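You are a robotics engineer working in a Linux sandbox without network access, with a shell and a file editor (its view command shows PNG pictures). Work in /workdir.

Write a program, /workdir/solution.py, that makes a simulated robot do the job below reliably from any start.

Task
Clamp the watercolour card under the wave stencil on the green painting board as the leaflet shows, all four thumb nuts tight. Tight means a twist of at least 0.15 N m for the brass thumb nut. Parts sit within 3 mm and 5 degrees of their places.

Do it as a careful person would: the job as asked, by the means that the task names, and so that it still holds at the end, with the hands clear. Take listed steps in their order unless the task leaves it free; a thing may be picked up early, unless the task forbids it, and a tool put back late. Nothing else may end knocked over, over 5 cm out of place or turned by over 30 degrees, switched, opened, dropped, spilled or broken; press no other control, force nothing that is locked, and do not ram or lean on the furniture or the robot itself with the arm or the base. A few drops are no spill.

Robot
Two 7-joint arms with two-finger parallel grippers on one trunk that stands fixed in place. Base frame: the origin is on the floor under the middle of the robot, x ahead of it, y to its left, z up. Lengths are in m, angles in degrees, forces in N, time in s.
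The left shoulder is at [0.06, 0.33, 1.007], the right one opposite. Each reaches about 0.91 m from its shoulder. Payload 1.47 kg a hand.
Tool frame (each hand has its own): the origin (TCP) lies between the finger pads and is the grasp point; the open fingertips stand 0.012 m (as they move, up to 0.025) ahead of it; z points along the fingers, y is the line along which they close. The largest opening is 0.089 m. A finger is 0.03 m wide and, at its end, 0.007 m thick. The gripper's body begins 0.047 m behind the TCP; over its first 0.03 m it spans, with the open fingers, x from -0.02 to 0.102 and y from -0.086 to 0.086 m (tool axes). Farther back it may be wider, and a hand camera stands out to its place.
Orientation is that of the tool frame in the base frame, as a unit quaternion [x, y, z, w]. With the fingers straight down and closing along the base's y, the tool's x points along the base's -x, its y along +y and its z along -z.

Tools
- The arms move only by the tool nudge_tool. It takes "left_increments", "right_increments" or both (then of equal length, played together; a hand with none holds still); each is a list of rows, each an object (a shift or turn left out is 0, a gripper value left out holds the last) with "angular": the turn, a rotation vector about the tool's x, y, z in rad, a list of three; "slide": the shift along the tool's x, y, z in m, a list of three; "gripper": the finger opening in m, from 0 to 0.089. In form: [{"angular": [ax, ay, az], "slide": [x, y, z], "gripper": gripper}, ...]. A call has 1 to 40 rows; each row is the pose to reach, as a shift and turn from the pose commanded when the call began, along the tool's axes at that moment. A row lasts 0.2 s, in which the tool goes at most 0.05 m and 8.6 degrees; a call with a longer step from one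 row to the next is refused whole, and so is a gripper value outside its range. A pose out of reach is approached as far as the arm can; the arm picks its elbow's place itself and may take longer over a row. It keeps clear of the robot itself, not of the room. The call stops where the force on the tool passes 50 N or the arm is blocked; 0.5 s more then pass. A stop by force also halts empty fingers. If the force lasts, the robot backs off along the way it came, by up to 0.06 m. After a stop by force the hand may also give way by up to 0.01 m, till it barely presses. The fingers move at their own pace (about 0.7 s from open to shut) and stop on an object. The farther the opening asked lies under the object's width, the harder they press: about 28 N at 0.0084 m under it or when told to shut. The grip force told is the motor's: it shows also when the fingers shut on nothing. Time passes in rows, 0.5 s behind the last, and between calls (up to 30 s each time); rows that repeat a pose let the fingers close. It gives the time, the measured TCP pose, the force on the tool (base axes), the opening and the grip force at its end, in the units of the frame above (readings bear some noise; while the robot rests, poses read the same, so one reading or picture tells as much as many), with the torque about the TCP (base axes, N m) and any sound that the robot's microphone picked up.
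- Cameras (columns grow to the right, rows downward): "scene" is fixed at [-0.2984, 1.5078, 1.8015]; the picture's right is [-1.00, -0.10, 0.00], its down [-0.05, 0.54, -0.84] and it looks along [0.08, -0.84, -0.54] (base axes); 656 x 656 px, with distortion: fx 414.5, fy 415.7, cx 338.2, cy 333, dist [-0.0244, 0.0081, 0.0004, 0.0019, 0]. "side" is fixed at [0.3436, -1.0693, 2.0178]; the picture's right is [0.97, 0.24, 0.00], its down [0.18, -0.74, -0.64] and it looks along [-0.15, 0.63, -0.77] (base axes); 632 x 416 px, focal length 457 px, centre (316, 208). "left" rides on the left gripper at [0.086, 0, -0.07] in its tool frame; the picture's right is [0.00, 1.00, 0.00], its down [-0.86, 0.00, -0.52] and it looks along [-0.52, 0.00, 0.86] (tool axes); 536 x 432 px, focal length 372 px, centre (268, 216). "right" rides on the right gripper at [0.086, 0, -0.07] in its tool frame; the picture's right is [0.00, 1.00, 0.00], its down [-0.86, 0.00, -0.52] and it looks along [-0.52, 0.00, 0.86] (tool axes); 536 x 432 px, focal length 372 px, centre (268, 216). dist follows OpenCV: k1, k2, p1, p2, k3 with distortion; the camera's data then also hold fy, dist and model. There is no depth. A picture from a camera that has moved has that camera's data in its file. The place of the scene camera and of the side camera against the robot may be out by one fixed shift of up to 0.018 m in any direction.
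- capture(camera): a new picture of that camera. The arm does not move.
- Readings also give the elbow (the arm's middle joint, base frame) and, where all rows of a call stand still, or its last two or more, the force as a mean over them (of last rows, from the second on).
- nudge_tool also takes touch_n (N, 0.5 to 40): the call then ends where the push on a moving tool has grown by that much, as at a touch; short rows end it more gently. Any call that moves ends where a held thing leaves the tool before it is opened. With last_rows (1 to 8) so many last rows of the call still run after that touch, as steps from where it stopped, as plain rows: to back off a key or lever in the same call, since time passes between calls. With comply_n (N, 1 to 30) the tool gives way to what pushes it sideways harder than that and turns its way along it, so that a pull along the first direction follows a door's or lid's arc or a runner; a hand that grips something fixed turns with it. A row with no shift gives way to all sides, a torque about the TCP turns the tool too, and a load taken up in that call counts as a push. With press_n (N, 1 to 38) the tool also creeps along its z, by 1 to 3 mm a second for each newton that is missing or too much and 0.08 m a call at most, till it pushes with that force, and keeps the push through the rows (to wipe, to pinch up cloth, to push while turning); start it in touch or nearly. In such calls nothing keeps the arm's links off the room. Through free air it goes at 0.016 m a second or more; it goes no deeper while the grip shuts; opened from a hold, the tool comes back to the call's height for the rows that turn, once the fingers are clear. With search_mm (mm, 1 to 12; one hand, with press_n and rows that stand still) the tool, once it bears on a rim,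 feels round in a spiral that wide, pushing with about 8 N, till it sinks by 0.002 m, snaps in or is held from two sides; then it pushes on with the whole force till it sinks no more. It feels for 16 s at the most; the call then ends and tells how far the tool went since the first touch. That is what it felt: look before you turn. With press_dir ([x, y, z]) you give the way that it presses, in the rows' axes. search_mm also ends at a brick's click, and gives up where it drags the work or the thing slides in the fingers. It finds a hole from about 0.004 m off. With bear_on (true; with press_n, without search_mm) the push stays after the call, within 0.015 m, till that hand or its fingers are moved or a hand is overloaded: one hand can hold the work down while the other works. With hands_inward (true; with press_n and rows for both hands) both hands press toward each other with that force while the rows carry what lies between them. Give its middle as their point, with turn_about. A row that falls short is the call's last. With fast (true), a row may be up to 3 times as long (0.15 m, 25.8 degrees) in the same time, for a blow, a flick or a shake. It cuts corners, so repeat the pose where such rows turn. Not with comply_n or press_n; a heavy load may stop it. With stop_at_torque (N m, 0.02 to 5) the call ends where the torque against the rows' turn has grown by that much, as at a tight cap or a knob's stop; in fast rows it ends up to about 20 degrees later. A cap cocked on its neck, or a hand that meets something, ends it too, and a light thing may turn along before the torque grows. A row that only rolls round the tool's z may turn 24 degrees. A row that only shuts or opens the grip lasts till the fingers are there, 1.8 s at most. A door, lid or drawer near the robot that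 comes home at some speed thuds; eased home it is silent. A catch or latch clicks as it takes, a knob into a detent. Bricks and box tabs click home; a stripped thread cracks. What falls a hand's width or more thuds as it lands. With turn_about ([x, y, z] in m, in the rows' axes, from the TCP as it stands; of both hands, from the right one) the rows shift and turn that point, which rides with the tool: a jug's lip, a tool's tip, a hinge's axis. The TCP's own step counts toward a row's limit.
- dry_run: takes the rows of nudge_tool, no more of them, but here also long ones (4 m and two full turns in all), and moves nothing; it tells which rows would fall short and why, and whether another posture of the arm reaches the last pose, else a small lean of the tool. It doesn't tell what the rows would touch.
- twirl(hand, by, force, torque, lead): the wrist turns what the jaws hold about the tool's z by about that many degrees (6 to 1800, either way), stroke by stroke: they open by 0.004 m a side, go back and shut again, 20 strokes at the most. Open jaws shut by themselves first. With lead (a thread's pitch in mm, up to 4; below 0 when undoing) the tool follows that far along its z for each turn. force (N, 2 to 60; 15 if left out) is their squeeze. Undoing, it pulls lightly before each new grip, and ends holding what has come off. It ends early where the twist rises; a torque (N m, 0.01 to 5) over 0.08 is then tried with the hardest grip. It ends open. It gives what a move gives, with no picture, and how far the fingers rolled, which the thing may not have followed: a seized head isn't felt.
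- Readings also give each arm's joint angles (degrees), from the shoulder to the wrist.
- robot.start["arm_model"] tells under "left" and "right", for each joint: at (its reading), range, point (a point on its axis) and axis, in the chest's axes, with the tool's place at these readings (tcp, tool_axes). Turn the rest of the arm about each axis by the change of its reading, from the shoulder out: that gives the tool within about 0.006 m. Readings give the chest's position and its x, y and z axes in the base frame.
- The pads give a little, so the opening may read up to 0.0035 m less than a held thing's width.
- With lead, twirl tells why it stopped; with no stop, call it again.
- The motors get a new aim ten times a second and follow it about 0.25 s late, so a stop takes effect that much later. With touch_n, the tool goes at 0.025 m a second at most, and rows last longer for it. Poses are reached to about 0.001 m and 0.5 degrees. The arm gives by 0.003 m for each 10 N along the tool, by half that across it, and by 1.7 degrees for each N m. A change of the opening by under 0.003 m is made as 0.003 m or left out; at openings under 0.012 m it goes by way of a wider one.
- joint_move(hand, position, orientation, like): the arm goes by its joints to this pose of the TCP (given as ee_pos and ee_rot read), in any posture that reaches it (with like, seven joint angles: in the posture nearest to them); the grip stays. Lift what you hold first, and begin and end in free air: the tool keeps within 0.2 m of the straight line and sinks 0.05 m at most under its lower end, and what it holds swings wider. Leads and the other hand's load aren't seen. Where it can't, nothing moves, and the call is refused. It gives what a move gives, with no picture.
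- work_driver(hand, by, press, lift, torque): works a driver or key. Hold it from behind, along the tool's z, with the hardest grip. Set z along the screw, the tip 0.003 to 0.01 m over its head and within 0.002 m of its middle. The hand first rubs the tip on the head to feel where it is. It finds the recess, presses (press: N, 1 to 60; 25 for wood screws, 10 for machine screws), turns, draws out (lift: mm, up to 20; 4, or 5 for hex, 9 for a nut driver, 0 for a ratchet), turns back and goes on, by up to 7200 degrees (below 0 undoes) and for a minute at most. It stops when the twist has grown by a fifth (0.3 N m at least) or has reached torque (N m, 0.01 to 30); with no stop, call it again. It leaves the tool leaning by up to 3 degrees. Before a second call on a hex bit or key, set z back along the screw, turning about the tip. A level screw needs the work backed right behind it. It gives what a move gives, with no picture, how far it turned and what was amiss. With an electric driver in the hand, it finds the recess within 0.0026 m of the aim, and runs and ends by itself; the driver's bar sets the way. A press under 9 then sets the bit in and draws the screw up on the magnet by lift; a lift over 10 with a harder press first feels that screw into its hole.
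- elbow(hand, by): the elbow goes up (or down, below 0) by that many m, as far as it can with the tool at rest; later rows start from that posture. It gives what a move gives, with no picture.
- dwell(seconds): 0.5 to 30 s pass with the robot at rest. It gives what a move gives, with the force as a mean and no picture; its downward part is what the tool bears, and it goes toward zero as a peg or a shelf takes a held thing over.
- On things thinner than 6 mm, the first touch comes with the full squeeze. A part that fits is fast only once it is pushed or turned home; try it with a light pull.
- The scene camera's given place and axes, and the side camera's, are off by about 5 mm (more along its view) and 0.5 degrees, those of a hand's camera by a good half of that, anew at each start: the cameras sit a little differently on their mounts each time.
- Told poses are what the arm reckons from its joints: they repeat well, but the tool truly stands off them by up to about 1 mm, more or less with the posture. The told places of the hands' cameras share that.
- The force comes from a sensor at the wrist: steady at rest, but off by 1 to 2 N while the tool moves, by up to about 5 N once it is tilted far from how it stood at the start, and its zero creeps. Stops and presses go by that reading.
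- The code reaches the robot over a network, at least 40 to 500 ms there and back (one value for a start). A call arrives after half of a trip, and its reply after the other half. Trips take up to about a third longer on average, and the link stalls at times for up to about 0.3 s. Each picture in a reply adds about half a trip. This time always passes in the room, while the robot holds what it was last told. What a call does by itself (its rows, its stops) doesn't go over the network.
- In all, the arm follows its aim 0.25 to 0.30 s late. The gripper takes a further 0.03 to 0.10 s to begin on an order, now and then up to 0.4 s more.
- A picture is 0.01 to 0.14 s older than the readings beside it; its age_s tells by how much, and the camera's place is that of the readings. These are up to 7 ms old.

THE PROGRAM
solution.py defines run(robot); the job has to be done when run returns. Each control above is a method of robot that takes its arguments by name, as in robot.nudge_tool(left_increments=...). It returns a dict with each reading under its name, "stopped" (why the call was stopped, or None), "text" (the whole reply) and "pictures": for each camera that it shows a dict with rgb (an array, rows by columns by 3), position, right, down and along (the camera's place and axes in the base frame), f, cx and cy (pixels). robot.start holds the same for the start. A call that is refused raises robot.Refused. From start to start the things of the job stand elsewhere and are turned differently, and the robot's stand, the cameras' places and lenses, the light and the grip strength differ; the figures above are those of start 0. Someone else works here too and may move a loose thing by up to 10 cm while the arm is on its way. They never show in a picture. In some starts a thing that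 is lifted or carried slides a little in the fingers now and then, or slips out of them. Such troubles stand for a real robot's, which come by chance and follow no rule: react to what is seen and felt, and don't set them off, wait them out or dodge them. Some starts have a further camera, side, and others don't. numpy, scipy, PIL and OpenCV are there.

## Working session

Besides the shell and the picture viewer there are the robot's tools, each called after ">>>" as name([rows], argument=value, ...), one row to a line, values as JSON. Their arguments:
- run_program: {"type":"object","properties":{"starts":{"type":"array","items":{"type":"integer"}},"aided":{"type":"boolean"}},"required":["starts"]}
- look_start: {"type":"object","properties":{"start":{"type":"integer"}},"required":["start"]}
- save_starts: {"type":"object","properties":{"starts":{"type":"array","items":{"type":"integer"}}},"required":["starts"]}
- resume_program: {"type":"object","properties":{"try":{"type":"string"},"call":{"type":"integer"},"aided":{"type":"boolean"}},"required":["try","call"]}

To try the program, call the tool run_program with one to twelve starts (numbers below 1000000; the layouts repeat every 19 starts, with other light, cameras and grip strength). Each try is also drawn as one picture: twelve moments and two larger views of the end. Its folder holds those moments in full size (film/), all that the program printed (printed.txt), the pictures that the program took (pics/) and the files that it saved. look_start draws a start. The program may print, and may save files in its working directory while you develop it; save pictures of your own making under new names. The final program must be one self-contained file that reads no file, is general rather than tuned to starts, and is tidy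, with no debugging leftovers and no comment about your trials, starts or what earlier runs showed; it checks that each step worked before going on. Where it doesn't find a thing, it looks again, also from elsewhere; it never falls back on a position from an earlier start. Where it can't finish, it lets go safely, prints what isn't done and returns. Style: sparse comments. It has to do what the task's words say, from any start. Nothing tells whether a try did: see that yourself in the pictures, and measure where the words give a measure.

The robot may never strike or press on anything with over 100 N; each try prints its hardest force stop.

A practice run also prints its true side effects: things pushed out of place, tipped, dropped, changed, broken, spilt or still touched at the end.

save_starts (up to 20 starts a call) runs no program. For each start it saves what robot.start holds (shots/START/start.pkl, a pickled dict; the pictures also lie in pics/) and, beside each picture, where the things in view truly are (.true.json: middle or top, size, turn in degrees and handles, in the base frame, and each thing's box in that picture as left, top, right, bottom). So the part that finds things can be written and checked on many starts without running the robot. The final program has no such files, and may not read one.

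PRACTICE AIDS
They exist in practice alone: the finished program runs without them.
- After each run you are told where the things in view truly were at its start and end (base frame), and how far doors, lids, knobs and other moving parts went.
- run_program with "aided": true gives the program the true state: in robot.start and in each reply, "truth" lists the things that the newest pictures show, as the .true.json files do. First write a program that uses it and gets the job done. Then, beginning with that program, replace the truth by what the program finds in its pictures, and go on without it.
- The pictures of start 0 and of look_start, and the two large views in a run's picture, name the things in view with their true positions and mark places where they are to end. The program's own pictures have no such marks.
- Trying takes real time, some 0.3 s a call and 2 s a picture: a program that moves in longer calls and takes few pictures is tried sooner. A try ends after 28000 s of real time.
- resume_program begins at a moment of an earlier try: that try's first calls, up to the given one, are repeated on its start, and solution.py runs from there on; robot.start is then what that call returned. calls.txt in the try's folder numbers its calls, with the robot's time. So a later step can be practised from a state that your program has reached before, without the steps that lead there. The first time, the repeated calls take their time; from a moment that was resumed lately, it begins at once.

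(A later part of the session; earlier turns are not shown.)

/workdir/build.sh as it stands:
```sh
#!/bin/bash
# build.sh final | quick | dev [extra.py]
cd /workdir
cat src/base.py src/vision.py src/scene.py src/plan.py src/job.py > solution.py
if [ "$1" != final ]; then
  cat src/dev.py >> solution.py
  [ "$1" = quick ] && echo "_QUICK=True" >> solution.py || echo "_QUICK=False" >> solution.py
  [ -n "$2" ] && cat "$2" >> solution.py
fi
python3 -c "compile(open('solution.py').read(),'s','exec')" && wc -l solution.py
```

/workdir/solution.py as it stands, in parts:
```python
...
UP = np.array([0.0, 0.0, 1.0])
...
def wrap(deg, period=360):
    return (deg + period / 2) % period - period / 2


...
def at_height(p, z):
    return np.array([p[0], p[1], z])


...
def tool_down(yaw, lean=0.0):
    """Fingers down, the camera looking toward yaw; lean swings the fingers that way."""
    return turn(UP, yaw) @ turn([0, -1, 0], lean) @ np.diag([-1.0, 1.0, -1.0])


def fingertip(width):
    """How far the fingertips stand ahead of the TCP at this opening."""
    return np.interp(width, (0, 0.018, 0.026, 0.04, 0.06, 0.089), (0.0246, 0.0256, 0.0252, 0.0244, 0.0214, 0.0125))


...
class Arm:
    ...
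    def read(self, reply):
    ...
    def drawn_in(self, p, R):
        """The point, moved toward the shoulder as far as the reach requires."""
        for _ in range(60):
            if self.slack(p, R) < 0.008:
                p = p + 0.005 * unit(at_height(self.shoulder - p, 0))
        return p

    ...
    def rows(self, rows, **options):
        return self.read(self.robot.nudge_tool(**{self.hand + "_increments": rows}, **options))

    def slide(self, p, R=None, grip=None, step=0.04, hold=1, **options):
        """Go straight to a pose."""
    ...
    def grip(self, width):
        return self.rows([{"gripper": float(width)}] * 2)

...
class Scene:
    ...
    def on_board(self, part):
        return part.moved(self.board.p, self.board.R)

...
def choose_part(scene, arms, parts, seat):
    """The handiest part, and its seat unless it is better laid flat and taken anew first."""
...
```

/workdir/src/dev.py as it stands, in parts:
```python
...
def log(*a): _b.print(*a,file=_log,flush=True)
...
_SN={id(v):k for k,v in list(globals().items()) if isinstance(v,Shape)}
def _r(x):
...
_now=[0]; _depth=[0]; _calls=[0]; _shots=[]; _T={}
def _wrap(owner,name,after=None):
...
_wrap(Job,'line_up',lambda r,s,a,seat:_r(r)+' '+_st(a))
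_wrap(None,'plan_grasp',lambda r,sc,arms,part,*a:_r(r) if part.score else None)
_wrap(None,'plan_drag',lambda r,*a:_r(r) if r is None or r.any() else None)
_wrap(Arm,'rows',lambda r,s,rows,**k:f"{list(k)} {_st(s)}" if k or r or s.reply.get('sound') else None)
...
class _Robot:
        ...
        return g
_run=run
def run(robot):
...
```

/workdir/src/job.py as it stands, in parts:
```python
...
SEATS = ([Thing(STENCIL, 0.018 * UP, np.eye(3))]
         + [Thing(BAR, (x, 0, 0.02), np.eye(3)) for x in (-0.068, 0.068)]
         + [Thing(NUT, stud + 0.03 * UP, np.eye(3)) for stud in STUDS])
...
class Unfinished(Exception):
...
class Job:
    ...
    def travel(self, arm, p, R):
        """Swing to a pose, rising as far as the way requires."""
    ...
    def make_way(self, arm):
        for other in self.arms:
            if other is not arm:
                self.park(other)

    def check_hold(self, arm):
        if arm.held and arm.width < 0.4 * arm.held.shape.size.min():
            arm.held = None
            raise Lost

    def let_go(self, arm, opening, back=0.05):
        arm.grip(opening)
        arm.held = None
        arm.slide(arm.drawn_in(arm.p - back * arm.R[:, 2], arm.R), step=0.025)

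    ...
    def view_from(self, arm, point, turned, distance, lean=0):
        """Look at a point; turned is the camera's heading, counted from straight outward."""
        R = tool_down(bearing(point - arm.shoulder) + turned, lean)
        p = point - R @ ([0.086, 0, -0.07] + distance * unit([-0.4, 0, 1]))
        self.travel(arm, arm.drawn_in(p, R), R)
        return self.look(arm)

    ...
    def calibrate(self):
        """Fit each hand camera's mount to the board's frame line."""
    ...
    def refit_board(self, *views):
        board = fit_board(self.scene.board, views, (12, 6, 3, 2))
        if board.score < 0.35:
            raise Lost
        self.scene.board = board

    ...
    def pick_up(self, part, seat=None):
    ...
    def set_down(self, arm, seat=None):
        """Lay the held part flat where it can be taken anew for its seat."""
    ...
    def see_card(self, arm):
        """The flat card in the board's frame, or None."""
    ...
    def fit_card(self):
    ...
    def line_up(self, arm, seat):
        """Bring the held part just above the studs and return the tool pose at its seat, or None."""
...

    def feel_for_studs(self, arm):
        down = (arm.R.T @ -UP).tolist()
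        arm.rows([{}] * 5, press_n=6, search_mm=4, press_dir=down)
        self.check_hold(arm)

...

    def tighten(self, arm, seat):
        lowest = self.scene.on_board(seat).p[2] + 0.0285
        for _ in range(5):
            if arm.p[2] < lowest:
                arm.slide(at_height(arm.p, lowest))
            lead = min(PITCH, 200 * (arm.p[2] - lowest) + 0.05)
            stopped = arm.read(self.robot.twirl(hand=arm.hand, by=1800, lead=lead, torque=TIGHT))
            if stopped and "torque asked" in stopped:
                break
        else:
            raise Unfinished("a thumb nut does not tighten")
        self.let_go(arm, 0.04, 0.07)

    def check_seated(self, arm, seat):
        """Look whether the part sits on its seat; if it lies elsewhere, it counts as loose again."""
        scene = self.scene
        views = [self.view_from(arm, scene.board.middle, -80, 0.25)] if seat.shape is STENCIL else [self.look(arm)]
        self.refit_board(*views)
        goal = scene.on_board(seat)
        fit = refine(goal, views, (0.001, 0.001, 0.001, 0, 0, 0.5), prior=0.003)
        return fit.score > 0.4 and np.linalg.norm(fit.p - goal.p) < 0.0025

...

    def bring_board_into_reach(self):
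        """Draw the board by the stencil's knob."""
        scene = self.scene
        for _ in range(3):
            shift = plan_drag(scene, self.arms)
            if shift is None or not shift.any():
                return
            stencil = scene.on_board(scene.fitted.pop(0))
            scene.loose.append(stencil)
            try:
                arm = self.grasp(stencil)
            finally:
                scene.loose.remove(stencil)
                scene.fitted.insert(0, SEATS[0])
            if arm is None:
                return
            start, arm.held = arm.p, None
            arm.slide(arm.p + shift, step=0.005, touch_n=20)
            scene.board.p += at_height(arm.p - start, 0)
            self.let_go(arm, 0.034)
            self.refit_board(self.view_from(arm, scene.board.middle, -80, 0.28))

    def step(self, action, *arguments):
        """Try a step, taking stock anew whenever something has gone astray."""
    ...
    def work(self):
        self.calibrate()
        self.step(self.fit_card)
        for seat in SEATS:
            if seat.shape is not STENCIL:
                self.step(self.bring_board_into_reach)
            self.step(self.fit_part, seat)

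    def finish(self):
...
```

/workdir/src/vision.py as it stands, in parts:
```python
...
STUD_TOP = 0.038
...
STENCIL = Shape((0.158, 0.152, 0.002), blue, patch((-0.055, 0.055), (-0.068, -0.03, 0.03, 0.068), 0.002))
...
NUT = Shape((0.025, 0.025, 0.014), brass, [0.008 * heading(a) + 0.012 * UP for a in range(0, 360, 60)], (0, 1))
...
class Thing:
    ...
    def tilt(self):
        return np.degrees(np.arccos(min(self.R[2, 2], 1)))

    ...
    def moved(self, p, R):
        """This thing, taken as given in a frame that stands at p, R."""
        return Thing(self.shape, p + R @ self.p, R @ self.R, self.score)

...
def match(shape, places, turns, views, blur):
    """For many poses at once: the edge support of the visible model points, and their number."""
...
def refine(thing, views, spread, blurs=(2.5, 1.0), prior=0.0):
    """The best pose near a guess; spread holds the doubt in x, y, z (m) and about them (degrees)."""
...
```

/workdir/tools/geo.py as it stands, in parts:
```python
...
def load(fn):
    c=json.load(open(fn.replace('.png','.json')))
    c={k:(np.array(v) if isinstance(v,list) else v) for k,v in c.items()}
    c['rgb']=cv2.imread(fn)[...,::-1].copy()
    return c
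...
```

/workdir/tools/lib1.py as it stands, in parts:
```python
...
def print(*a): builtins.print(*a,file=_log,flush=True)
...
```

```bash
cd /workdir && cut -c1-220 runs/018_start7/log.txt | head -50; sed -n '40,70p' runs/018_start7/calls.txt | cut -c1-150
```

```text
0#0 > calibrate ()
70#37  = take_stock <LEAFLET [ 902.7 -126.   740. ] y-87.5 t63.0 s0.00>
      <REST [701.  224.5 740. ] y-89.9 t0.0 s0.48>
      <PLATE [ 706.1 -280.9  740. ] y92.0 t0.0 s0.76>
      <STANDING_CARD [790.8 224.9 752.1] y-89.9 t3.0 s0.57>
      <STENCIL [672.7 224.9 756.2] y90.0 t0.2 s0.83>
      <BAR [ 583.3 -366.8  740. ] y0.5 t0.0 s0.71>
      <BAR [ 757.8 -327.3  748. ] y2.1 t0.0 s0.67>
      <NUT [ 587.3 -254.8  740. ] y0.0 t0.0 s0.69>
      <NUT [ 709.7 -292.7  748. ] y0.0 t0.0 s0.68>
      <NUT [ 806.5 -207.6  740.2] y-0.1 t12.3 s0.57>
      <NUT [ 658.2 -373.4  745.3] y0.5 t46.8 s0.43>
      <BOARD [684.7 -23.6 740. ] y152.1 t0.0 s0.91>
70#37 > take_card ()
106#41  = rows ['touch_n'] left [798.  225.2 867.9] R(y90 t10) F[-0.2  0.1  0. ] w40.5 J3 2 J7 -80  
106#41  > draw_rest_nearer (left <STANDING_CARD [792.1 224.7 752. ] y-89.9 t2.7 s0.51>)
113#43   = rows ['touch_n'] left [752.6 224.8 868.3] R(y90 t10) F[0.8 0.1 0.1] w14.4 J3 2 J7 -79  
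142#58  = rows ['touch_n'] left [762.4 224.1 867.6] R(y91 t3) F[0.1 0.2 0. ] w40.1 J3 1 J7 -80  
147#61 > lay_card (left)
      truth stiff watercol [0.662, 0.029, 0.924] 57.0 90
152#63  = refit_board <BOARD [684.5 -23.8 740. ] y152.1 t0.0 s0.79>
REFUSED joint_move it found no way there; nothing moved
152#64   ! swing Refused it found no way there; nothing moved line 53
152#64  ! lay_card Unfinished the card cannot be laid on the board line 1226
152#64 > finish ()
      truth stiff watercol [0.661, 0.029, 0.812] 77.0 90
158#65  = rows ['touch_n'] left [661.1  28.7 873.4] R(y-110 t0) F[-0.1  0.   0.7] w2.1 J3 -0 J7 97 stopped in row 13 (left hand): the force on the tool changed by as muc 
      truth stiff watercol [0.658, 0.029, 0.811] 0.0 87
      truth stiff watercol [0.61, 0.047, 0.765] -24.0 22
end 164.0 cpu 44.941996315
40 102.3 s nudge_tool
41 105.9 s nudge_tool
42 107.1 s nudge_tool
43 112.7 s nudge_tool
44 113.9 s nudge_tool
45 115.4 s nudge_tool
46 116.9 s nudge_tool
47 119.1 s joint_move
48 119.2 s capture
49 121.6 s joint_move
50 121.7 s capture
51 124.0 s joint_move
52 124.2 s capture
53 126.5 s joint_move
54 126.6 s capture
55 137.2 s joint_move
56 137.3 s capture
57 139.2 s nudge_tool
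58 142.5 s nudge_tool
59 144.0 s nudge_tool
60 145.9 s nudge_tool
61 147.4 s nudge_tool
62 151.7 s joint_move
63 151.9 s capture
64 157.9 s nudge_tool
65 159.2 s nudge_tool
66 160.7 s nudge_tool
67 164.0 s joint_move
```

```bash
cd /workdir && cat > tools/lg <<'EOF'
#!/bin/bash
# lg run_dir [from_time] : compact log
awk -v t=${2:-0} '{ if (match($0,/^[0-9]+#/)) now=substr($0,1,RLENGTH-1)+0; if (now>=t) print }' /workdir/runs/$1/log.txt | grep -v "truth\|= plan_grasp" | sed 's/stopped in row \([0-9]*\) ([a-z]* hand): /r\1 /; s/the force on the tool changed.*/TOUCH/; s/  */ /g' | cut -c1-${3:-170}
EOF
chmod +x tools/lg; tools/lg 018_start13 297 | grep -v "refit_held\|note_hold\|refit_part" | head -70
```

```text
297#129 = refit_board <BOARD [530.5 -9.2 740. ] y102.7 t0.0 s0.64>
297#129 = check_seated True
297#129 > fit_part (<NUT [-68. 52. 30.] y0.0 t0.0 s0.00>)
297#129 > pick_up (<NUT [ 559.2 -375.6 740. ] y0.0 t0.0 s0.67> <NUT [-68. 52. 30.] y0.0 t0.0 s0.00>)
308#134 = rows ['touch_n'] right [ 559.5 -376.4 768.2] R(y90 t0) F[ 0.3 -0.1 -0.5] w42.8 J3 -1 J7 84 
317#139 = refit_board <BOARD [530.3 -8.9 740. ] y102.7 t0.0 s0.58>
320#141 = line_up ([494.3 -86.5 798.3] R(y4 t0)) right [494.3 -87.2 809.5] R(y4 t0) F[ 0.2 0.1 -1.1] w24.8 J3 3 J7 -153 
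320#141 > start_thread (right <NUT [-68. 52. 30.] y0.0 t0.0 s0.00> [494.3 -86.5 798.3] R(y4 t0))
322#142 = rows ['touch_n'] right [493.6 -86.4 804.1] R(y4 t0) F[ 0.2 0.4 -1.9] w24.8 J3 3 J7 -153 r7 TOUCH
328#143 = rows ['press_n', 'search_mm', 'press_dir'] right [492.1 -87.8 804. ] R(y3 t1) F[-3. -1.9 1.4] w24.8 J3 4 J7 -152 r5 it sank and bears again, or is held fro 
337#144 = rows ['press_n', 'turn_about'] right [492.4 -88.4 802.5] R(y67 t0) F[-4.7 -2.8 2. ] w24.8 J3 -39 J7 126 
338#145 = rows ['touch_n'] right [492.4 -88.4 802.5] R(y67 t1) F[-2.1 -1.9 0.1] w24.8 J3 -39 J7 126 r5 TOUCH
342#148 > tighten (right <NUT [-68. 52. 30.] y0.0 t0.0 s0.00>)
345#152 = refit_board <BOARD [529.3 -10.6 740. ] y102.5 t0.0 s0.64>
345#152 = check_seated True
345#152 > fit_part (<NUT [ 68. -52. 30.] y0.0 t0.0 s0.00>)
345#152 > pick_up (<NUT [ 634. -384.6 740. ] y0.0 t0.0 s0.69> <NUT [ 68. -52. 30.] y0.0 t0.0 s0.00>)
356#157 = rows ['touch_n'] right [ 634.1 -385.3 768.7] R(y70 t0) F[ 0. 0.2 -0.5] w42.8 J3 -1 J7 104 
368#164 = refit_board <BOARD [529.3 -10.4 740. ] y102.5 t0.0 s0.66>
370#166 = line_up ([565.7 68.1 798.8] R(y13 t0)) right [564.9 68.2 809.9] R(y13 t0) F[ 0. 0. -0.8] w25.6 J3 3 J7 -154 
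370#166 > start_thread (right <NUT [ 68. -52. 30.] y0.0 t0.0 s0.00> [565.7 68.1 798.8] R(y13 t0))
373#167 = rows ['touch_n'] right [565.7 68.3 804.4] R(y13 t0) F[-0.2 -0.4 -0.5] w24.8 J3 3 J7 -154 r7 TOUCH
390#168 = rows ['press_n', 'search_mm', 'press_dir'] right [562.2 63.1 802.8] R(y11 t0) F[-4.5 -3.1 9.1] w24.8 J3 4 J7 -151 
398#169 = rows ['press_n', 'turn_about'] right [561. 64.1 801.6] R(y75 t0) F[0.3 3. 1.6] w24.8 J3 -42 J7 123 
399#170 = rows ['touch_n'] right [561. 64.1 801.6] R(y75 t0) F[ 0.9 3.1 -0.9] w24.8 J3 -42 J7 123 r4 TOUCH
403#173 > tighten (right <NUT [ 68. -52. 30.] y0.0 t0.0 s0.00>)
406#177 = refit_board <BOARD [526.4 -15.8 740. ] y103.5 t0.0 s0.71>
406#177 = check_seated True
406#177 > fit_part (<NUT [68. 52. 30.] y0.0 t0.0 s0.00>)
406#177 > pick_up (<NUT [ 715.4 -301.2 740. ] y0.0 t0.0 s0.70> <NUT [68. 52. 30.] y0.0 t0.0 s0.00>)
418#182 = rows ['touch_n'] right [ 715.1 -301.5 767.3] R(y-180 t0) F[ 0.1 0. -0.2] w42.8 J3 -0 J7 2 
429#189 = refit_board <BOARD [526. -15.5 740. ] y103.5 t0.0 s0.58>
432#191 = line_up ([460.3 38.8 796. ] R(y18 t0)) right [460.7 39.1 807.5] R(y17 t0) F[ 0.3 0. -0.8] w24.8 J3 4 J7 -153 
432#191 > start_thread (right <NUT [68. 52. 30.] y0.0 t0.0 s0.00> [460.3 38.8 796. ] R(y18 t0))
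434#192 = rows ['touch_n'] right [459.2 39.3 802.3] R(y17 t0) F[ 0. 0.7 -1.1] w24.8 J3 4 J7 -153 r7 TOUCH
448#193 = rows ['press_n', 'search_mm', 'press_dir'] right [452. 30.2 801.6] R(y17 t1) F[5.9 5.4 2.6] w24.4 J3 5 J7 -152 
456#194 = rows ['press_n', 'turn_about'] right [449.7 27.9 800.4] R(y82 t0) F[2.8 1.5 2.4] w24.8 J3 -41 J7 122 
457#195 = rows ['touch_n'] right [449.4 27.7 800.5] R(y82 t1) F[ 3.2 2.2 -1.8] w24.8 J3 -41 J7 122 r4 TOUCH
461#198 > tighten (right <NUT [68. 52. 30.] y0.0 t0.0 s0.00>)
463#202 ! refit_board Lost line 1050
463#202 ! check_seated Lost line 1050
463#202 ! fit_part Lost line 1050
463#202 > survey ()
491#223 = take_stock <LEAFLET [812.7 102. 740. ] y-97.5 t63.0 s0.00>
 <REST [602. 226.6 740. ] y-89.9 t0.0 s0.55>
 <PLATE [ 601.3 -265.1 740. ] y90.0 t0.0 s0.80>
 <BOARD [520.7 -21.8 740. ] y107.7 t0.0 s0.77>
 <STENCIL [520.7 -21.8 758. ] y107.7 t0.0 s0.00>
 <BAR [541.4 -86.6 760. ] y107.7 t0.0 s0.00>
 <BAR [500.1 43. 760. ] y107.7 t0.0 s0.00>
 <NUT [590.9 -70.8 770. ] y107.7 t0.0 s0.00>
 <NUT [ 491.8 -102.3 770. ] y107.7 t0.0 s0.00>
 <NUT [549.7 58.8 770. ] y107.7 t0.0 s0.00>
 <NUT [450.6 27.3 770. ] y107.7 t0.0 s0.00>
491#223 > fit_part (<NUT [68. 52. 30.] y0.0 t0.0 s0.00>)
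491#223 ! fit_part Lost line 1337
491#223 > survey ()
527#245 = take_stock <LEAFLET [812.7 102. 740. ] y-97.5 t63.0 s0.00>
 <REST [602. 226.6 740. ] y-89.9 t0.0 s0.55>
 <PLATE [ 601.3 -265.1 740. ] y90.0 t0.0 s0.76>
 <BOARD [520.7 -21.4 740. ] y107.7 t0.0 s0.72>
 <STENCIL [520.7 -21.4 758. ] y107.7 t0.0 s0.00>
 <BAR [541.4 -86.1 760. ] y107.7 t0.0 s0.00>
 <BAR [500. 43.4 760. ] y107.7 t0.0 s0.00>
 <NUT [590.9 -70.3 770. ] y107.7 t0.0 s0.00>
 <NUT [ 491.9 -102. 770. ] y107.7 t0.0 s0.00>
 <NUT [549.5 59.3 770. ] y107.7 t0.0 s0.00>
 <NUT [450.5 27.6 770. ] y107.7 t0.0 s0.00>
527#245 > fit_part (<NUT [68. 52. 30.] y0.0 t0.0 s0.00>)
527#245 ! fit_part Lost line 1337
```

```bash
cd /workdir && python3 - <<'EOF'
s=open('src/dev.py').read()
s=s.replace("_wrap(None,'plan_grasp',lambda r,sc,arms,part,*a:_r(r) if part.score else None)\n","_wrap(None,'choose_part',lambda r,*a:None)\n")
a=s.index("_run=run")
s=s[:a]+'''_states={}; _STATE=None; _EXP=None
def _pt(t): return t and (_SN[id(t.shape)],t.p,t.R,t.score)
def _ut(t): return t and Thing(globals()[t[0]],*t[1:])
def _save(j):
    sc=j.scene; st=j.robot.r.start
    _states[_calls[0]]=dict(model=j.model,board=_pt(sc.board),fix=[_pt(t) for t in sc.fixtures.values()],loose=[_pt(t) for t in sc.loose],fitted=[SEATS.index(t) for t in sc.fitted],
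        arms=[(a.mount,a.grey,_pt(a.held)) for a in j.arms],card=j.card_laid,surveys=j.surveys)
_init=Job.__init__
def _init2(j,robot):
    if _STATE: robot.start=dict(robot.dwell(seconds=0.5),**_STATE['model'])
    j.model={k:robot.start[k] for k in('arm_model','chest position')}
    _init(j,robot)
    if _STATE:
        S=_STATE; sc=j.scene; sc.board=_ut(S['board']); sc.fixtures={t.shape:t for t in map(_ut,S['fix'])}; sc.loose=list(map(_ut,S['loose'])); sc.fitted=[SEATS[i] for i in S['fitted']]
        for a,(m,g,h) in zip(j.arms,S['arms']): a.mount,a.grey,a.held=m,g,_ut(h)
        j.card_laid,j.surveys=S['card'],S['surveys']; j.calibrate=lambda:None
    if _EXP: j.work=lambda:_EXP(j)
Job.__init__=_init2
def _saving(name):
    f=getattr(Job,name)
    def g(j,*a,**k): _save(j); return f(j,*a,**k)
    g.__name__=name; setattr(Job,name,g)
for n in('fit_card','lay_card','see_card','fit_part','line_up','survey'): _saving(n)
_run=run
def run(robot):
    t=_t.process_time()
    try: _run(_Robot(robot))
    except Exception: log(_tb.format_exc()); _b.print('CRASH',_tb.format_exc()[-120:])
    log('end',_now[0],'cpu',_t.process_time()-t); _pk.dump(_shots,open('shots.pkl','wb')); _pk.dump(_states,open('states.pkl','wb'))
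'''
open('src/dev.py','w').write(s)

s=open('src/vision.py').read()
s=s.replace("np.degrees(np.arccos(min(self.R[2, 2], 1)))","np.degrees(np.arccos(np.clip(self.R[2, 2], -1, 1)))")
open('src/vision.py','w').write(s)

s=open('src/job.py').read()
a=s.index("    def feel_for_studs("); b=s.index("    def tighten(")
s=s[:a]+'''    def press_down(self, arm, rows, force, **options):
        arm.rows(rows, press_n=force, press_dir=(arm.R.T @ -UP).tolist(), **options)
        self.check_hold(arm)

    def lower_over_studs(self, arm, seat, p, R, attempt):
        arm.slide(p - 0.002 * UP, R, step=0.001, touch_n=3)
        self.check_hold(arm)
        on_top = p[2] + STUD_TOP - seat.p[2] - 0.004
        if arm.p[2] > on_top:
            self.press_down(arm, [{}] * 5, 5, search_mm=3)
        if p[2] + 0.0015 < arm.p[2] < on_top:
            self.press_down(arm, [{}] * 8, 6)
        if arm.p[2] > p[2] + 0.004:
            return False
        self.let_go(arm, arm.width + 0.012, 0.07)
        return True

    def start_thread(self, arm, seat, p, R, attempt):
        arm.slide(p + 0.002 * UP, R, step=0.001, touch_n=3)
        if attempt:
            self.press_down(arm, [{}] * 5, 5, search_mm=3)
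        stroke = [{"angular": [0, 0, a]} for a in np.radians(np.arange(1, 38) * 8.0)]
        self.press_down(arm, stroke, 3, turn_about=(arm.held.p * [1, 1, 0]).tolist())
        place = arm.p
        caught = arm.slide(place + 0.005 * UP, step=0.001, touch_n=3)
        self.check_hold(arm)
        if caught:
            arm.slide(place)
            arm.grip(0.035)
            nut, arm.held = arm.held.moved(arm.p, arm.R), None
            arm.slide(at_height(nut.p, self.scene.board.p[2] + STUD_TOP + 0.028))
        return bool(caught)

'''+s[b:]
a=s.index("    def check_seated("); b=s.index("    def bring_board_into_reach(")
s=s[:a]+'''    def check_seated(self, seat):
        """Look whether the part sits on its seat; if not, it counts as loose again."""
        scene = self.scene
        arm = min(self.arms, key=lambda arm: np.linalg.norm(arm.p - scene.board.p))
        self.make_way(arm)
        view = self.view_from(arm, scene.board.middle, -80, 0.26)
        self.refit_board(view)
        goal = scene.on_board(seat)
        fit = refine(goal, [view], (0.001, 0.001, 0.001, 0, 0, 0.5), prior=0.003)
        if fit.score < 0.4 or np.linalg.norm((fit.p - goal.p)[:2]) > 0.003:
            scene.fitted.remove(seat)
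            raise Lost
        return fit

    def fit_part(self, seat):
        scene = self.scene
        arm = next((arm for arm in self.arms if arm.held), None)
        part, attempt = None, 0
        for _ in range(5):
            if seat in scene.fitted:
                return self.check_seated(seat)
            if arm is None:
                parts = [part] if part else [thing for thing in scene.loose if thing.shape is seat.shape]
                part, goal = choose_part(scene, self.arms, parts, seat)
                arm = part and (self.pick_up(part, goal) or self.pick_up(part))
                if arm is None:
                    raise Lost
            pose = self.line_up(arm, seat)
            if pose is None:
                if seat.shape is STENCIL:
                    raise Unfinished("the stencil cannot be brought over the board")
                arm, part = None, self.set_down(arm, seat)
            elif (self.start_thread if seat.shape is NUT else self.lower_over_studs)(arm, seat, *pose, attempt):
                if seat.shape is NUT:
                    self.tighten(arm, seat)
                scene.fitted.append(seat)
            else:
                arm.slide(arm.drawn_in(arm.p + 0.03 * UP, arm.R), step=0.008)
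                attempt += 1
        raise Lost

'''+s[b:]
s=s.replace('''        self.step(self.fit_card)
        for seat in SEATS:
            if seat.shape is not STENCIL:
                self.step(self.bring_board_into_reach)
            self.step(self.fit_part, seat)
''','''        if not self.card_laid:
            self.step(self.fit_card)
        for seat in SEATS:
            if seat not in self.scene.fitted:
                if seat.shape is not STENCIL:
                    self.step(self.bring_board_into_reach)
                self.step(self.fit_part, seat)
''')
open('src/job.py','w').write(s)
EOF
cat > tools/resume <<'EOF'
#!/usr/bin/env python3
# resume run call : append the saved state to solution.py
import sys,pickle,base64
S=pickle.load(open(f'/workdir/runs/{sys.argv[1]}/states.pkl','rb'))
if len(sys.argv)<3: print(list(S)); sys.exit()
open('/workdir/solution.py','a').write("import base64\n_STATE=_pk.loads(base64.b64decode(%r))\n"%base64.b64encode(pickle.dumps(S[int(sys.argv[2])])))
EOF
chmod +x tools/resume
cat > src/exp3.py <<'EOF'
def _EXP(j):
    j.calibrate(); j.fit_card(); sc=j.scene; arm=j.arms[1]
    def drag(d,force,spin=0):
        card=sc.on_board(j.see_card(arm)); R=tool_down(sc.board.yaw+wrap(-90-sc.board.yaw,180)); arm.grip(0)
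        p=card.middle+(fingertip(0)+.001)*UP
        j.travel(arm,p+.03*UP,R); arm.slide(p+.005*UP,R); arm.slide(p-.004*UP,R,step=.001,touch_n=2)
        s=arm.R.T@sc.board.R@np.array(d); n=12
        arm.rows([{}]*4+[{'slide':(s*k/n).tolist(),'angular':[0,0,np.radians(spin)*k/n]} for k in range(1,n+1)]+[{'slide':s.tolist(),'angular':[0,0,np.radians(spin)]}]*2,press_n=force)
        arm.slide(arm.p+.04*UP); arm.grip(.089); log('dragged',d,force,spin)
    drag([.007,0,0],2); drag([0,.006,0],2); drag([-.007,-.006,0],4,0); drag([0,0,0],3,5); j.see_card(arm)
EOF
./build.sh quick src/exp3.py
```

```text
1530 solution.py
```

>>> run_program(starts=[13], aided=true)

```text
start 13: the program ran to its end; ended at 242 s after 104 calls; force stops 0; side effects: none; picture: runs/019_start13/film.png
truly, at the start (base frame, m): green painting board middle [0.531, -0.005, 0.759], turned -76.0 degrees; stiff watercolour card middle [0.694, 0.225, 0.806], turned -180.0 degrees; wave stencil middle [0.572, 0.225, 0.767], turned -90.0 degrees; clamp bar middle [0.592, -0.177, 0.753], turned -61.0 degrees; clamp bar middle [0.481, -0.252, 0.751], turned 84.0 degrees; brass thumb nut middle [0.641, -0.333, 0.755], turned 69.0 degrees; brass thumb nut middle [0.558, -0.375, 0.747], turned 169.0 degrees; brass thumb nut middle [0.633, -0.384, 0.747], turned -121.0 degrees; brass thumb nut middle [0.714, -0.301, 0.747], turned 102.0 degrees; clamp board middle [0.6, -0.265, 0.744], turned -90.0 degrees; stencil rest middle [0.6, 0.225, 0.754], turned -90.0 degrees
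truly, at the end (base frame, m): green painting board middle [0.531, -0.005, 0.759], turned -76.0 degrees; stiff watercolour card middle [0.531, -0.005, 0.757], turned -76.0 degrees; wave stencil middle [0.572, 0.225, 0.767], turned -90.0 degrees; clamp bar middle [0.592, -0.177, 0.753], turned -61.0 degrees; clamp bar middle [0.481, -0.252, 0.751], turned 84.0 degrees; brass thumb nut middle [0.641, -0.333, 0.755], turned 69.0 degrees; brass thumb nut middle [0.558, -0.375, 0.747], turned 169.0 degrees; brass thumb nut middle [0.633, -0.384, 0.747], turned -121.0 degrees; brass thumb nut middle [0.714, -0.301, 0.747], turned 102.0 degrees; large blue pan middle [0.697, -0.482, 0.748], turned -88.0 degrees; large red pan middle [0.697, -0.542, 0.748], turned -94.0 degrees
```

```bash
cd /workdir && ls -la . src tools runs | head -100 && tools/lg 019_start13 130
```

```text
.:
total 112
drwxr-xr-x  9 agent agent  4096 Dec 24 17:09 .
drwxr-xr-x 22 root  root   4096 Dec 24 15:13 ..
-rwxr-xr-x  1 agent agent   424 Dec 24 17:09 build.sh
drwxr-xr-x  2 agent agent  4096 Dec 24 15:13 pics
drwxr-xr-x 43 agent agent  4096 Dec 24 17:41 runs
drwxr-xr-x 21 agent agent  4096 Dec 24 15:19 shots
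-rw-r--r--  1 agent agent 69710 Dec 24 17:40 solution.py
drwxr-xr-x  2 agent agent  4096 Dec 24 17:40 src
drwxr-xr-x  3 agent agent  4096 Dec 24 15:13 start0
drwxr-xr-x  2 agent agent  4096 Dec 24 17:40 tools
drwxr-xr-x  2 agent agent  4096 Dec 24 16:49 view

runs:
total 172
drwxr-xr-x 43 agent agent 4096 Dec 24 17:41 .
drwxr-xr-x  9 agent agent 4096 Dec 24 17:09 ..
drwxr-xr-x  4 agent agent 4096 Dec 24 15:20 002_start2
drwxr-xr-x  4 agent agent 4096 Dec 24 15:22 003_start2
drwxr-xr-x  4 agent agent 4096 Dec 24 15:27 004_start2
drwxr-xr-x  4 agent agent 4096 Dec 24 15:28 005_start13
drwxr-xr-x  4 agent agent 4096 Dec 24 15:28 005_start16
drwxr-xr-x  4 agent agent 4096 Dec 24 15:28 005_start2
drwxr-xr-x  4 agent agent 4096 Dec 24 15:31 006_start2
drwxr-xr-x  4 agent agent 4096 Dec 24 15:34 007_start13
drwxr-xr-x  4 agent agent 4096 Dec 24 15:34 007_start16
drwxr-xr-x  4 agent agent 4096 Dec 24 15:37 008_start13
drwxr-xr-x  4 agent agent 4096 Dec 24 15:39 009_start2
drwxr-xr-x  4 agent agent 4096 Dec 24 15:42 010_start2
drwxr-xr-x  4 agent agent 4096 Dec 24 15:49 011_start2
drwxr-xr-x  4 agent agent 4096 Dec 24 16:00 012_start2
drwxr-xr-x  4 agent agent 4096 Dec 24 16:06 013_start7
drwxr-xr-x  4 agent agent 4096 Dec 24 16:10 014_start19
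drwxr-xr-x  4 agent agent 4096 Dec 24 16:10 014_start20
drwxr-xr-x  4 agent agent 4096 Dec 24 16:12 015_start21
drwxr-xr-x  4 agent agent 4096 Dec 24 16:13 015_start22
drwxr-xr-x  4 agent agent 4096 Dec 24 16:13 015_start23
drwxr-xr-x  4 agent agent 4096 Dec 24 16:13 015_start24
drwxr-xr-x  4 agent agent 4096 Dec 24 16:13 015_start25
drwxr-xr-x  4 agent agent 4096 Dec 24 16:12 015_start26
drwxr-xr-x  4 agent agent 4096 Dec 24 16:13 015_start27
drwxr-xr-x  4 agent agent 4096 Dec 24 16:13 015_start28
drwxr-xr-x  4 agent agent 4096 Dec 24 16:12 015_start29
drwxr-xr-x  4 agent agent 4096 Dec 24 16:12 015_start30
drwxr-xr-x  4 agent agent 4096 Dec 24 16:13 015_start31
drwxr-xr-x  4 agent agent 4096 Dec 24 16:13 015_start32
drwxr-xr-x  4 agent agent 4096 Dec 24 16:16 016_start33
drwxr-xr-x  4 agent agent 4096 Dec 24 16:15 016_start34
drwxr-xr-x  4 agent agent 4096 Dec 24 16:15 016_start35
drwxr-xr-x  4 agent agent 4096 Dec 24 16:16 016_start36
drwxr-xr-x  4 agent agent 4096 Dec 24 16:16 016_start37
drwxr-xr-x  4 agent agent 4096 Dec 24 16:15 016_start43
drwxr-xr-x  4 agent agent 4096 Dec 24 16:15 016_start45
drwxr-xr-x  4 agent agent 4096 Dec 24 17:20 017_start13
drwxr-xr-x  4 agent agent 4096 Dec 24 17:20 017_start7
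drwxr-xr-x  4 agent agent 4096 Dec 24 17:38 018_start13
drwxr-xr-x  4 agent agent 4096 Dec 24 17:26 018_start7
drwxr-xr-x  4 agent agent 4096 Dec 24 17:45 019_start13

src:
total 100
drwxr-xr-x 2 agent agent  4096 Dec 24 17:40 .
drwxr-xr-x 9 agent agent  4096 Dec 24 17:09 ..
-rw-r--r-- 1 agent agent  6493 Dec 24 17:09 base.py
-rw-r--r-- 1 agent agent  5791 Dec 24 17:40 dev.py
-rw-r--r-- 1 agent agent   982 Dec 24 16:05 exp1.py
-rw-r--r-- 1 agent agent  2521 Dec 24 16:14 exp2.py
-rw-r--r-- 1 agent agent   772 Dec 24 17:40 exp3.py
-rw-r--r-- 1 agent agent 23008 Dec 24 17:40 job.py
-rw-r--r-- 1 agent agent  9484 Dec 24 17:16 plan.py
-rw-r--r-- 1 agent agent  6778 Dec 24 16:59 scene.py
-rw-r--r-- 1 agent agent 17372 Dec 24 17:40 vision.py

tools:
total 104
drwxr-xr-x 2 agent agent 4096 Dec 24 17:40 .
drwxr-xr-x 9 agent agent 4096 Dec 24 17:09 ..
-rw-r--r-- 1 agent agent 3355 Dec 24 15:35 cal1.py
-rw-r--r-- 1 agent agent  649 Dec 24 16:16 ds.py
-rw-r--r-- 1 agent agent 1008 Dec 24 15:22 geo.py
-rw-r--r-- 1 agent agent 1707 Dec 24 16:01 layouts.py
-rwxr-xr-x 1 agent agent  336 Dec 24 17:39 lg
-rw-r--r-- 1 agent agent 2637 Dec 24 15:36 lib0.py
-rw-r--r-- 1 agent agent 6446 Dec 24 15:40 lib1.py
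-rw-r--r-- 1 agent agent  820 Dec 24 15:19 mont.py
-rw-r--r-- 1 agent agent 1757 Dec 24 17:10 off.py
-rwxr-xr-x 1 agent agent  371 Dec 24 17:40 resume
-rw-r--r-- 1 agent agent  534 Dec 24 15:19 summ.py
-rw-r--r-- 1 agent agent  902 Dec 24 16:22 t1.py
-rw-r--r-- 1 agent agent 1677 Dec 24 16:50 t10.py
-rw-r--r-- 1 agent agent 1042 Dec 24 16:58 t11.py
-rw-r--r-- 1 agent agent 3030 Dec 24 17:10 t12.py
-rw-r--r-- 1 agent agent  753 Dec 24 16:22 t2.py
-rw-r--r-- 1 agent agent  890 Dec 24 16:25 t3.py
-rw-r--r-- 1 agent agent 2959 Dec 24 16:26 t4.py
-rw-r--r-- 1 agent agent  946 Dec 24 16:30 t5.py
-rw-r--r-- 1 agent agent  931 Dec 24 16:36 t6.py
-rw-r--r-- 1 agent agent 1450 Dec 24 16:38 t7.py
-rw-r--r-- 1 agent agent 1374 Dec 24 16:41 t8.py
130#55 = refit_board <BOARD [532.4 -3.4 740. ] y104.6 t0.0 s0.88>
130#55 = see_card <CARD [-0.2 -0.3 16.3] y-0.1 t0.3 s0.87>
141#59 = refit_board <BOARD [532. -3.4 740. ] y104.6 t0.0 s0.88>
141#59 = see_card <CARD [-0.2 -0.3 16.3] y-0.1 t0.2 s0.87>
149#63 = rows ['touch_n'] left [531.9 -3.6 782.5] R(y90 t0) F[0.1 0.2 0.5] w0.0 J3 1 J7 -54 r9 TOUCH
153#64 = rows ['press_n'] left [530.6 2.4 782.5] R(y90 t0) F[ 0.5 -1.2 2.4] w0.0 J3 1 J7 -54 
dragged [0.007, 0, 0] 2 0
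165#70 = refit_board <BOARD [532.2 -3.6 740. ] y104.5 t0.0 s0.88>
165#70 = see_card <CARD [ 0.7 -0.6 16.3] y0.0 t0.6 s0.88>
173#74 = rows ['touch_n'] left [532.8 -2.5 782.6] R(y90 t0) F[0.3 0. 0.6] w0.0 J3 1 J7 -54 r8 TOUCH
177#75 = rows ['press_n'] left [527.6 -4.3 782.7] R(y90 t0) F[1.9 0.3 2.5] w0.0 J3 2 J7 -54 
dragged [0, 0.006, 0] 2 0
189#81 = refit_board <BOARD [532.2 -3.5 740. ] y104.5 t0.0 s0.88>
189#81 = see_card <CARD [ 0.2 0.6 16.2] y-0.0 t0.2 s0.88>
197#85 = rows ['touch_n'] left [531.6 -3.5 782.7] R(y90 t0) F[0.1 0. 0.8] w0.0 J3 1 J7 -54 r8 TOUCH
202#86 = rows ['press_n'] left [539.2 -9.1 782.7] R(y90 t0) F[-1.7 1.4 5.4] w0.0 J3 1 J7 -54 
dragged [-0.007, -0.006, 0] 4 0
214#92 = refit_board <BOARD [532.2 -3.5 740. ] y104.5 t0.0 s0.88>
214#92 = see_card <CARD [-0.4 -0.1 15.9] y-0.0 t0.2 s0.87>
221#96 = rows ['touch_n'] left [532.3 -4.2 782.8] R(y90 t0) F[0.5 0.4 0.4] w0.0 J3 2 J7 -54 r7 TOUCH
226#97 = rows ['press_n'] left [532.3 -4.4 782.7] R(y85 t0) F[0.6 0. 2.4] w0.0 J3 3 J7 -58 
dragged [0, 0, 0] 3 5
238#103 = refit_board <BOARD [532.3 -3.5 740. ] y104.5 t0.0 s0.88>
238#103 = see_card <CARD [-0.2 0.3 16.4] y-0.1 t0.3 s0.88>
238#103 > finish ()
end 241.7 cpu 42.309529006
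```

```bash
cd /workdir && cat build.sh && cat src/base.py
```

```text
#!/bin/bash
# build.sh final | quick | dev [extra.py]
cd /workdir
cat src/base.py src/vision.py src/scene.py src/plan.py src/job.py > solution.py
if [ "$1" != final ]; then
  cat src/dev.py >> solution.py
  [ "$1" = quick ] && echo "_QUICK=True" >> solution.py || echo "_QUICK=False" >> solution.py
  [ -n "$2" ] && cat "$2" >> solution.py
fi
python3 -c "compile(open('solution.py').read(),'s','exec')" && wc -l solution.py
from collections import namedtuple
from itertools import product

import cv2
import numpy as np
from scipy import fft
from scipy.ndimage import gaussian_filter1d
from scipy.optimize import least_squares
from scipy.spatial.transform import Rotation

UP = np.array([0.0, 0.0, 1.0])


def unit(v):
    v = np.asarray(v, float)
    return v / np.linalg.norm(v, axis=-1, keepdims=True)


def heading(deg):
    return np.array([np.cos(np.radians(deg)), np.sin(np.radians(deg)), 0.0])


def bearing(v):
    return np.degrees(np.arctan2(v[1], v[0]))


def wrap(deg, period=360):
    return (deg + period / 2) % period - period / 2


def turn(axis, deg):
    return Rotation.from_rotvec(unit(axis) * np.radians(deg)).as_matrix()


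def at_height(p, z):
    return np.array([p[0], p[1], z])


def angle(R):
    return np.degrees(np.arccos(np.clip((np.trace(R, axis1=-2, axis2=-1) - 1) / 2, -1, 1)))


def swivel(a, b, share=1.0):
    """The shortest turn from direction a to direction b, or a share of it."""
    axis = np.cross(a, b) + [1e-9, 0, 0]
    return turn(axis, share * np.degrees(np.arctan2(np.linalg.norm(axis), a @ b)))


def tool_down(yaw, lean=0.0):
    """Fingers down, the camera looking toward yaw; lean swings the fingers that way."""
    return turn(UP, yaw) @ turn([0, -1, 0], lean) @ np.diag([-1.0, 1.0, -1.0])


def fingertip(width):
    """How far the fingertips stand ahead of the TCP at this opening."""
    return np.interp(width, (0, 0.018, 0.026, 0.04, 0.06, 0.089), (0.0246, 0.0256, 0.0252, 0.0244, 0.0214, 0.0125))


def hand_points(closed, opened, pad=0.0):
    """Points on the hand, in the tool frame; the fingers sweep between two openings."""
    points = []
    for back, thick in ((0, 0.007), (0.006, 0.008), (0.014, 0.011), (0.025, 0.015), (0.045, 0.025)):
        points += [(x * (0.015 + pad), side * y, fingertip(closed) - back) for x in np.linspace(-1, 1, 7)
                   for y in (closed / 2, opened / 2, opened / 2 + thick + pad) for side in (-1, 1)]
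    span = 0.064 + 0.27 * opened
    points += [(x, y * span, z) for x, z in ((-0.022, -0.045), (0.022, -0.045), (-0.04, -0.08), (0.04, -0.08))
               for y in np.linspace(-1, 1, 7)]
    points += [(x, y, z) for x, z in ((0.07, -0.042), (0.108, -0.042), (0.12, -0.08)) for y in (-0.05, 0, 0.05)]
    points += [0.055 * heading(a) - back * UP for a in range(0, 360, 45) for back in (0.12, 0.18, 0.25)]
    return np.array(points)


class Arm:
    def __init__(self, robot, hand):
        self.robot, self.hand = robot, hand
        model = robot.start["arm_model"][hand]
        chest = np.array(robot.start["chest position"])
        self.at, self.range = np.array(model["at"]), np.array(model["range"])
        self.points, self.axes = chest + model["point"], unit(model["axis"])
        self.tcp, self.tcp_axes = chest + model["tcp"], np.array(model["tool_axes"]).T
        self.shoulder = self.points[0]
        self.side = np.sign(self.shoulder[1])
        self.mount, self.grey, self.held = np.zeros(6), None, None
        self.read(robot.start)

    def read(self, reply):
        self.reply = reply
        self.p = np.array(reply[self.hand + "_ee_pos"])
        self.R = Rotation.from_quat(reply[self.hand + "_ee_rot"]).as_matrix()
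        self.q = np.array(reply[self.hand + "_joint angles"])
        self.force = np.array(reply[self.hand + "_contact_force"])
        self.width = reply[self.hand + "_gripper_width"]
        return reply["stopped"]

    def forward(self, q):
        R, t, axes, points = np.eye(3), np.zeros(3), [], []
        turns = Rotation.from_rotvec(self.axes * np.radians(q - self.at)[:, None]).as_matrix()
        for axis, point, T in zip(self.axes, self.points, turns):
            axes.append(R @ axis)
            points.append(R @ point + t)
            R, t = R @ T, t + R @ (point - T @ point)
        p = R @ self.tcp + t
        return p, R @ self.tcp_axes, np.vstack([np.cross(axes, p - points).T, np.transpose(axes)])

    def slack(self, p, R):
        """How much farther the arm could stretch at these poses."""
        v = self.shoulder - (p - 0.247 * R[..., 2])
        along = (v * R[..., 2]).sum(-1)
        return 0.649 - np.hypot(along, np.sqrt(((v * v).sum(-1) - along**2).clip(0)) - 0.076)

    def drawn_in(self, p, R):
        """The point, moved toward the shoulder as far as the reach requires."""
        for _ in range(60):
            if self.slack(p, R) < 0.008:
                p = p + 0.005 * unit(at_height(self.shoulder - p, 0))
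        return p

    def posture(self, p, R):
        """Joint angles with the elbow up, or None."""
        if self.slack(p, R) < 0.004:
            return None
        azimuth = bearing(p - 0.247 * R[:, 2] - self.shoulder)
        q = np.array([azimuth * self.axes[0, 2], 20, 0, 100, 0, 60, 0.0])
        free = [0, 1, 3, 4, 5, 6]
        for _ in range(40):
            p1, R1, J = self.forward(q)
            error = np.r_[p - p1, Rotation.from_matrix(R @ R1.T).as_rotvec()]
            if np.abs(error).max() < 1e-4:
                q = wrap(q)
                inside = (q > self.range[:, 0] + 5) & (q < self.range[:, 1] - 5)
                return q if inside.all() else None
            J = J[:, free]
            step = np.degrees(np.linalg.solve(J.T @ J + 1e-4 * np.eye(6), J.T @ error))
            q[free] += step / max(1, np.abs(step).max() / 30)
        return None

    def rows(self, rows, **options):
        return self.read(self.robot.nudge_tool(**{self.hand + "_increments": rows}, **options))

    def slide(self, p, R=None, grip=None, step=0.04, hold=1, **options):
        """Go straight to a pose."""
        shift = self.R.T @ (p - self.p)
        spin = np.zeros(3) if R is None else Rotation.from_matrix(self.R.T @ R).as_rotvec()
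        n = int(np.ceil(max(np.linalg.norm(shift) / step, np.linalg.norm(spin) / 0.13, 1)))
        n = min(n, 40 - hold)
        rows = [{"slide": (shift * k / n).tolist(), "angular": (spin * k / n).tolist()}
                for k in [*range(1, n + 1)] + [n] * hold]
        if grip is not None:
            rows[0]["gripper"] = float(grip)
        return self.rows(rows, **options)

    def grip(self, width):
        return self.rows([{"gripper": float(width)}] * 2)

    def swing(self, p, R, q):
        orientation = Rotation.from_matrix(R).as_quat().tolist()
        return self.read(self.robot.joint_move(hand=self.hand, position=p.tolist(), orientation=orientation,
                                               like=q.tolist()))
```

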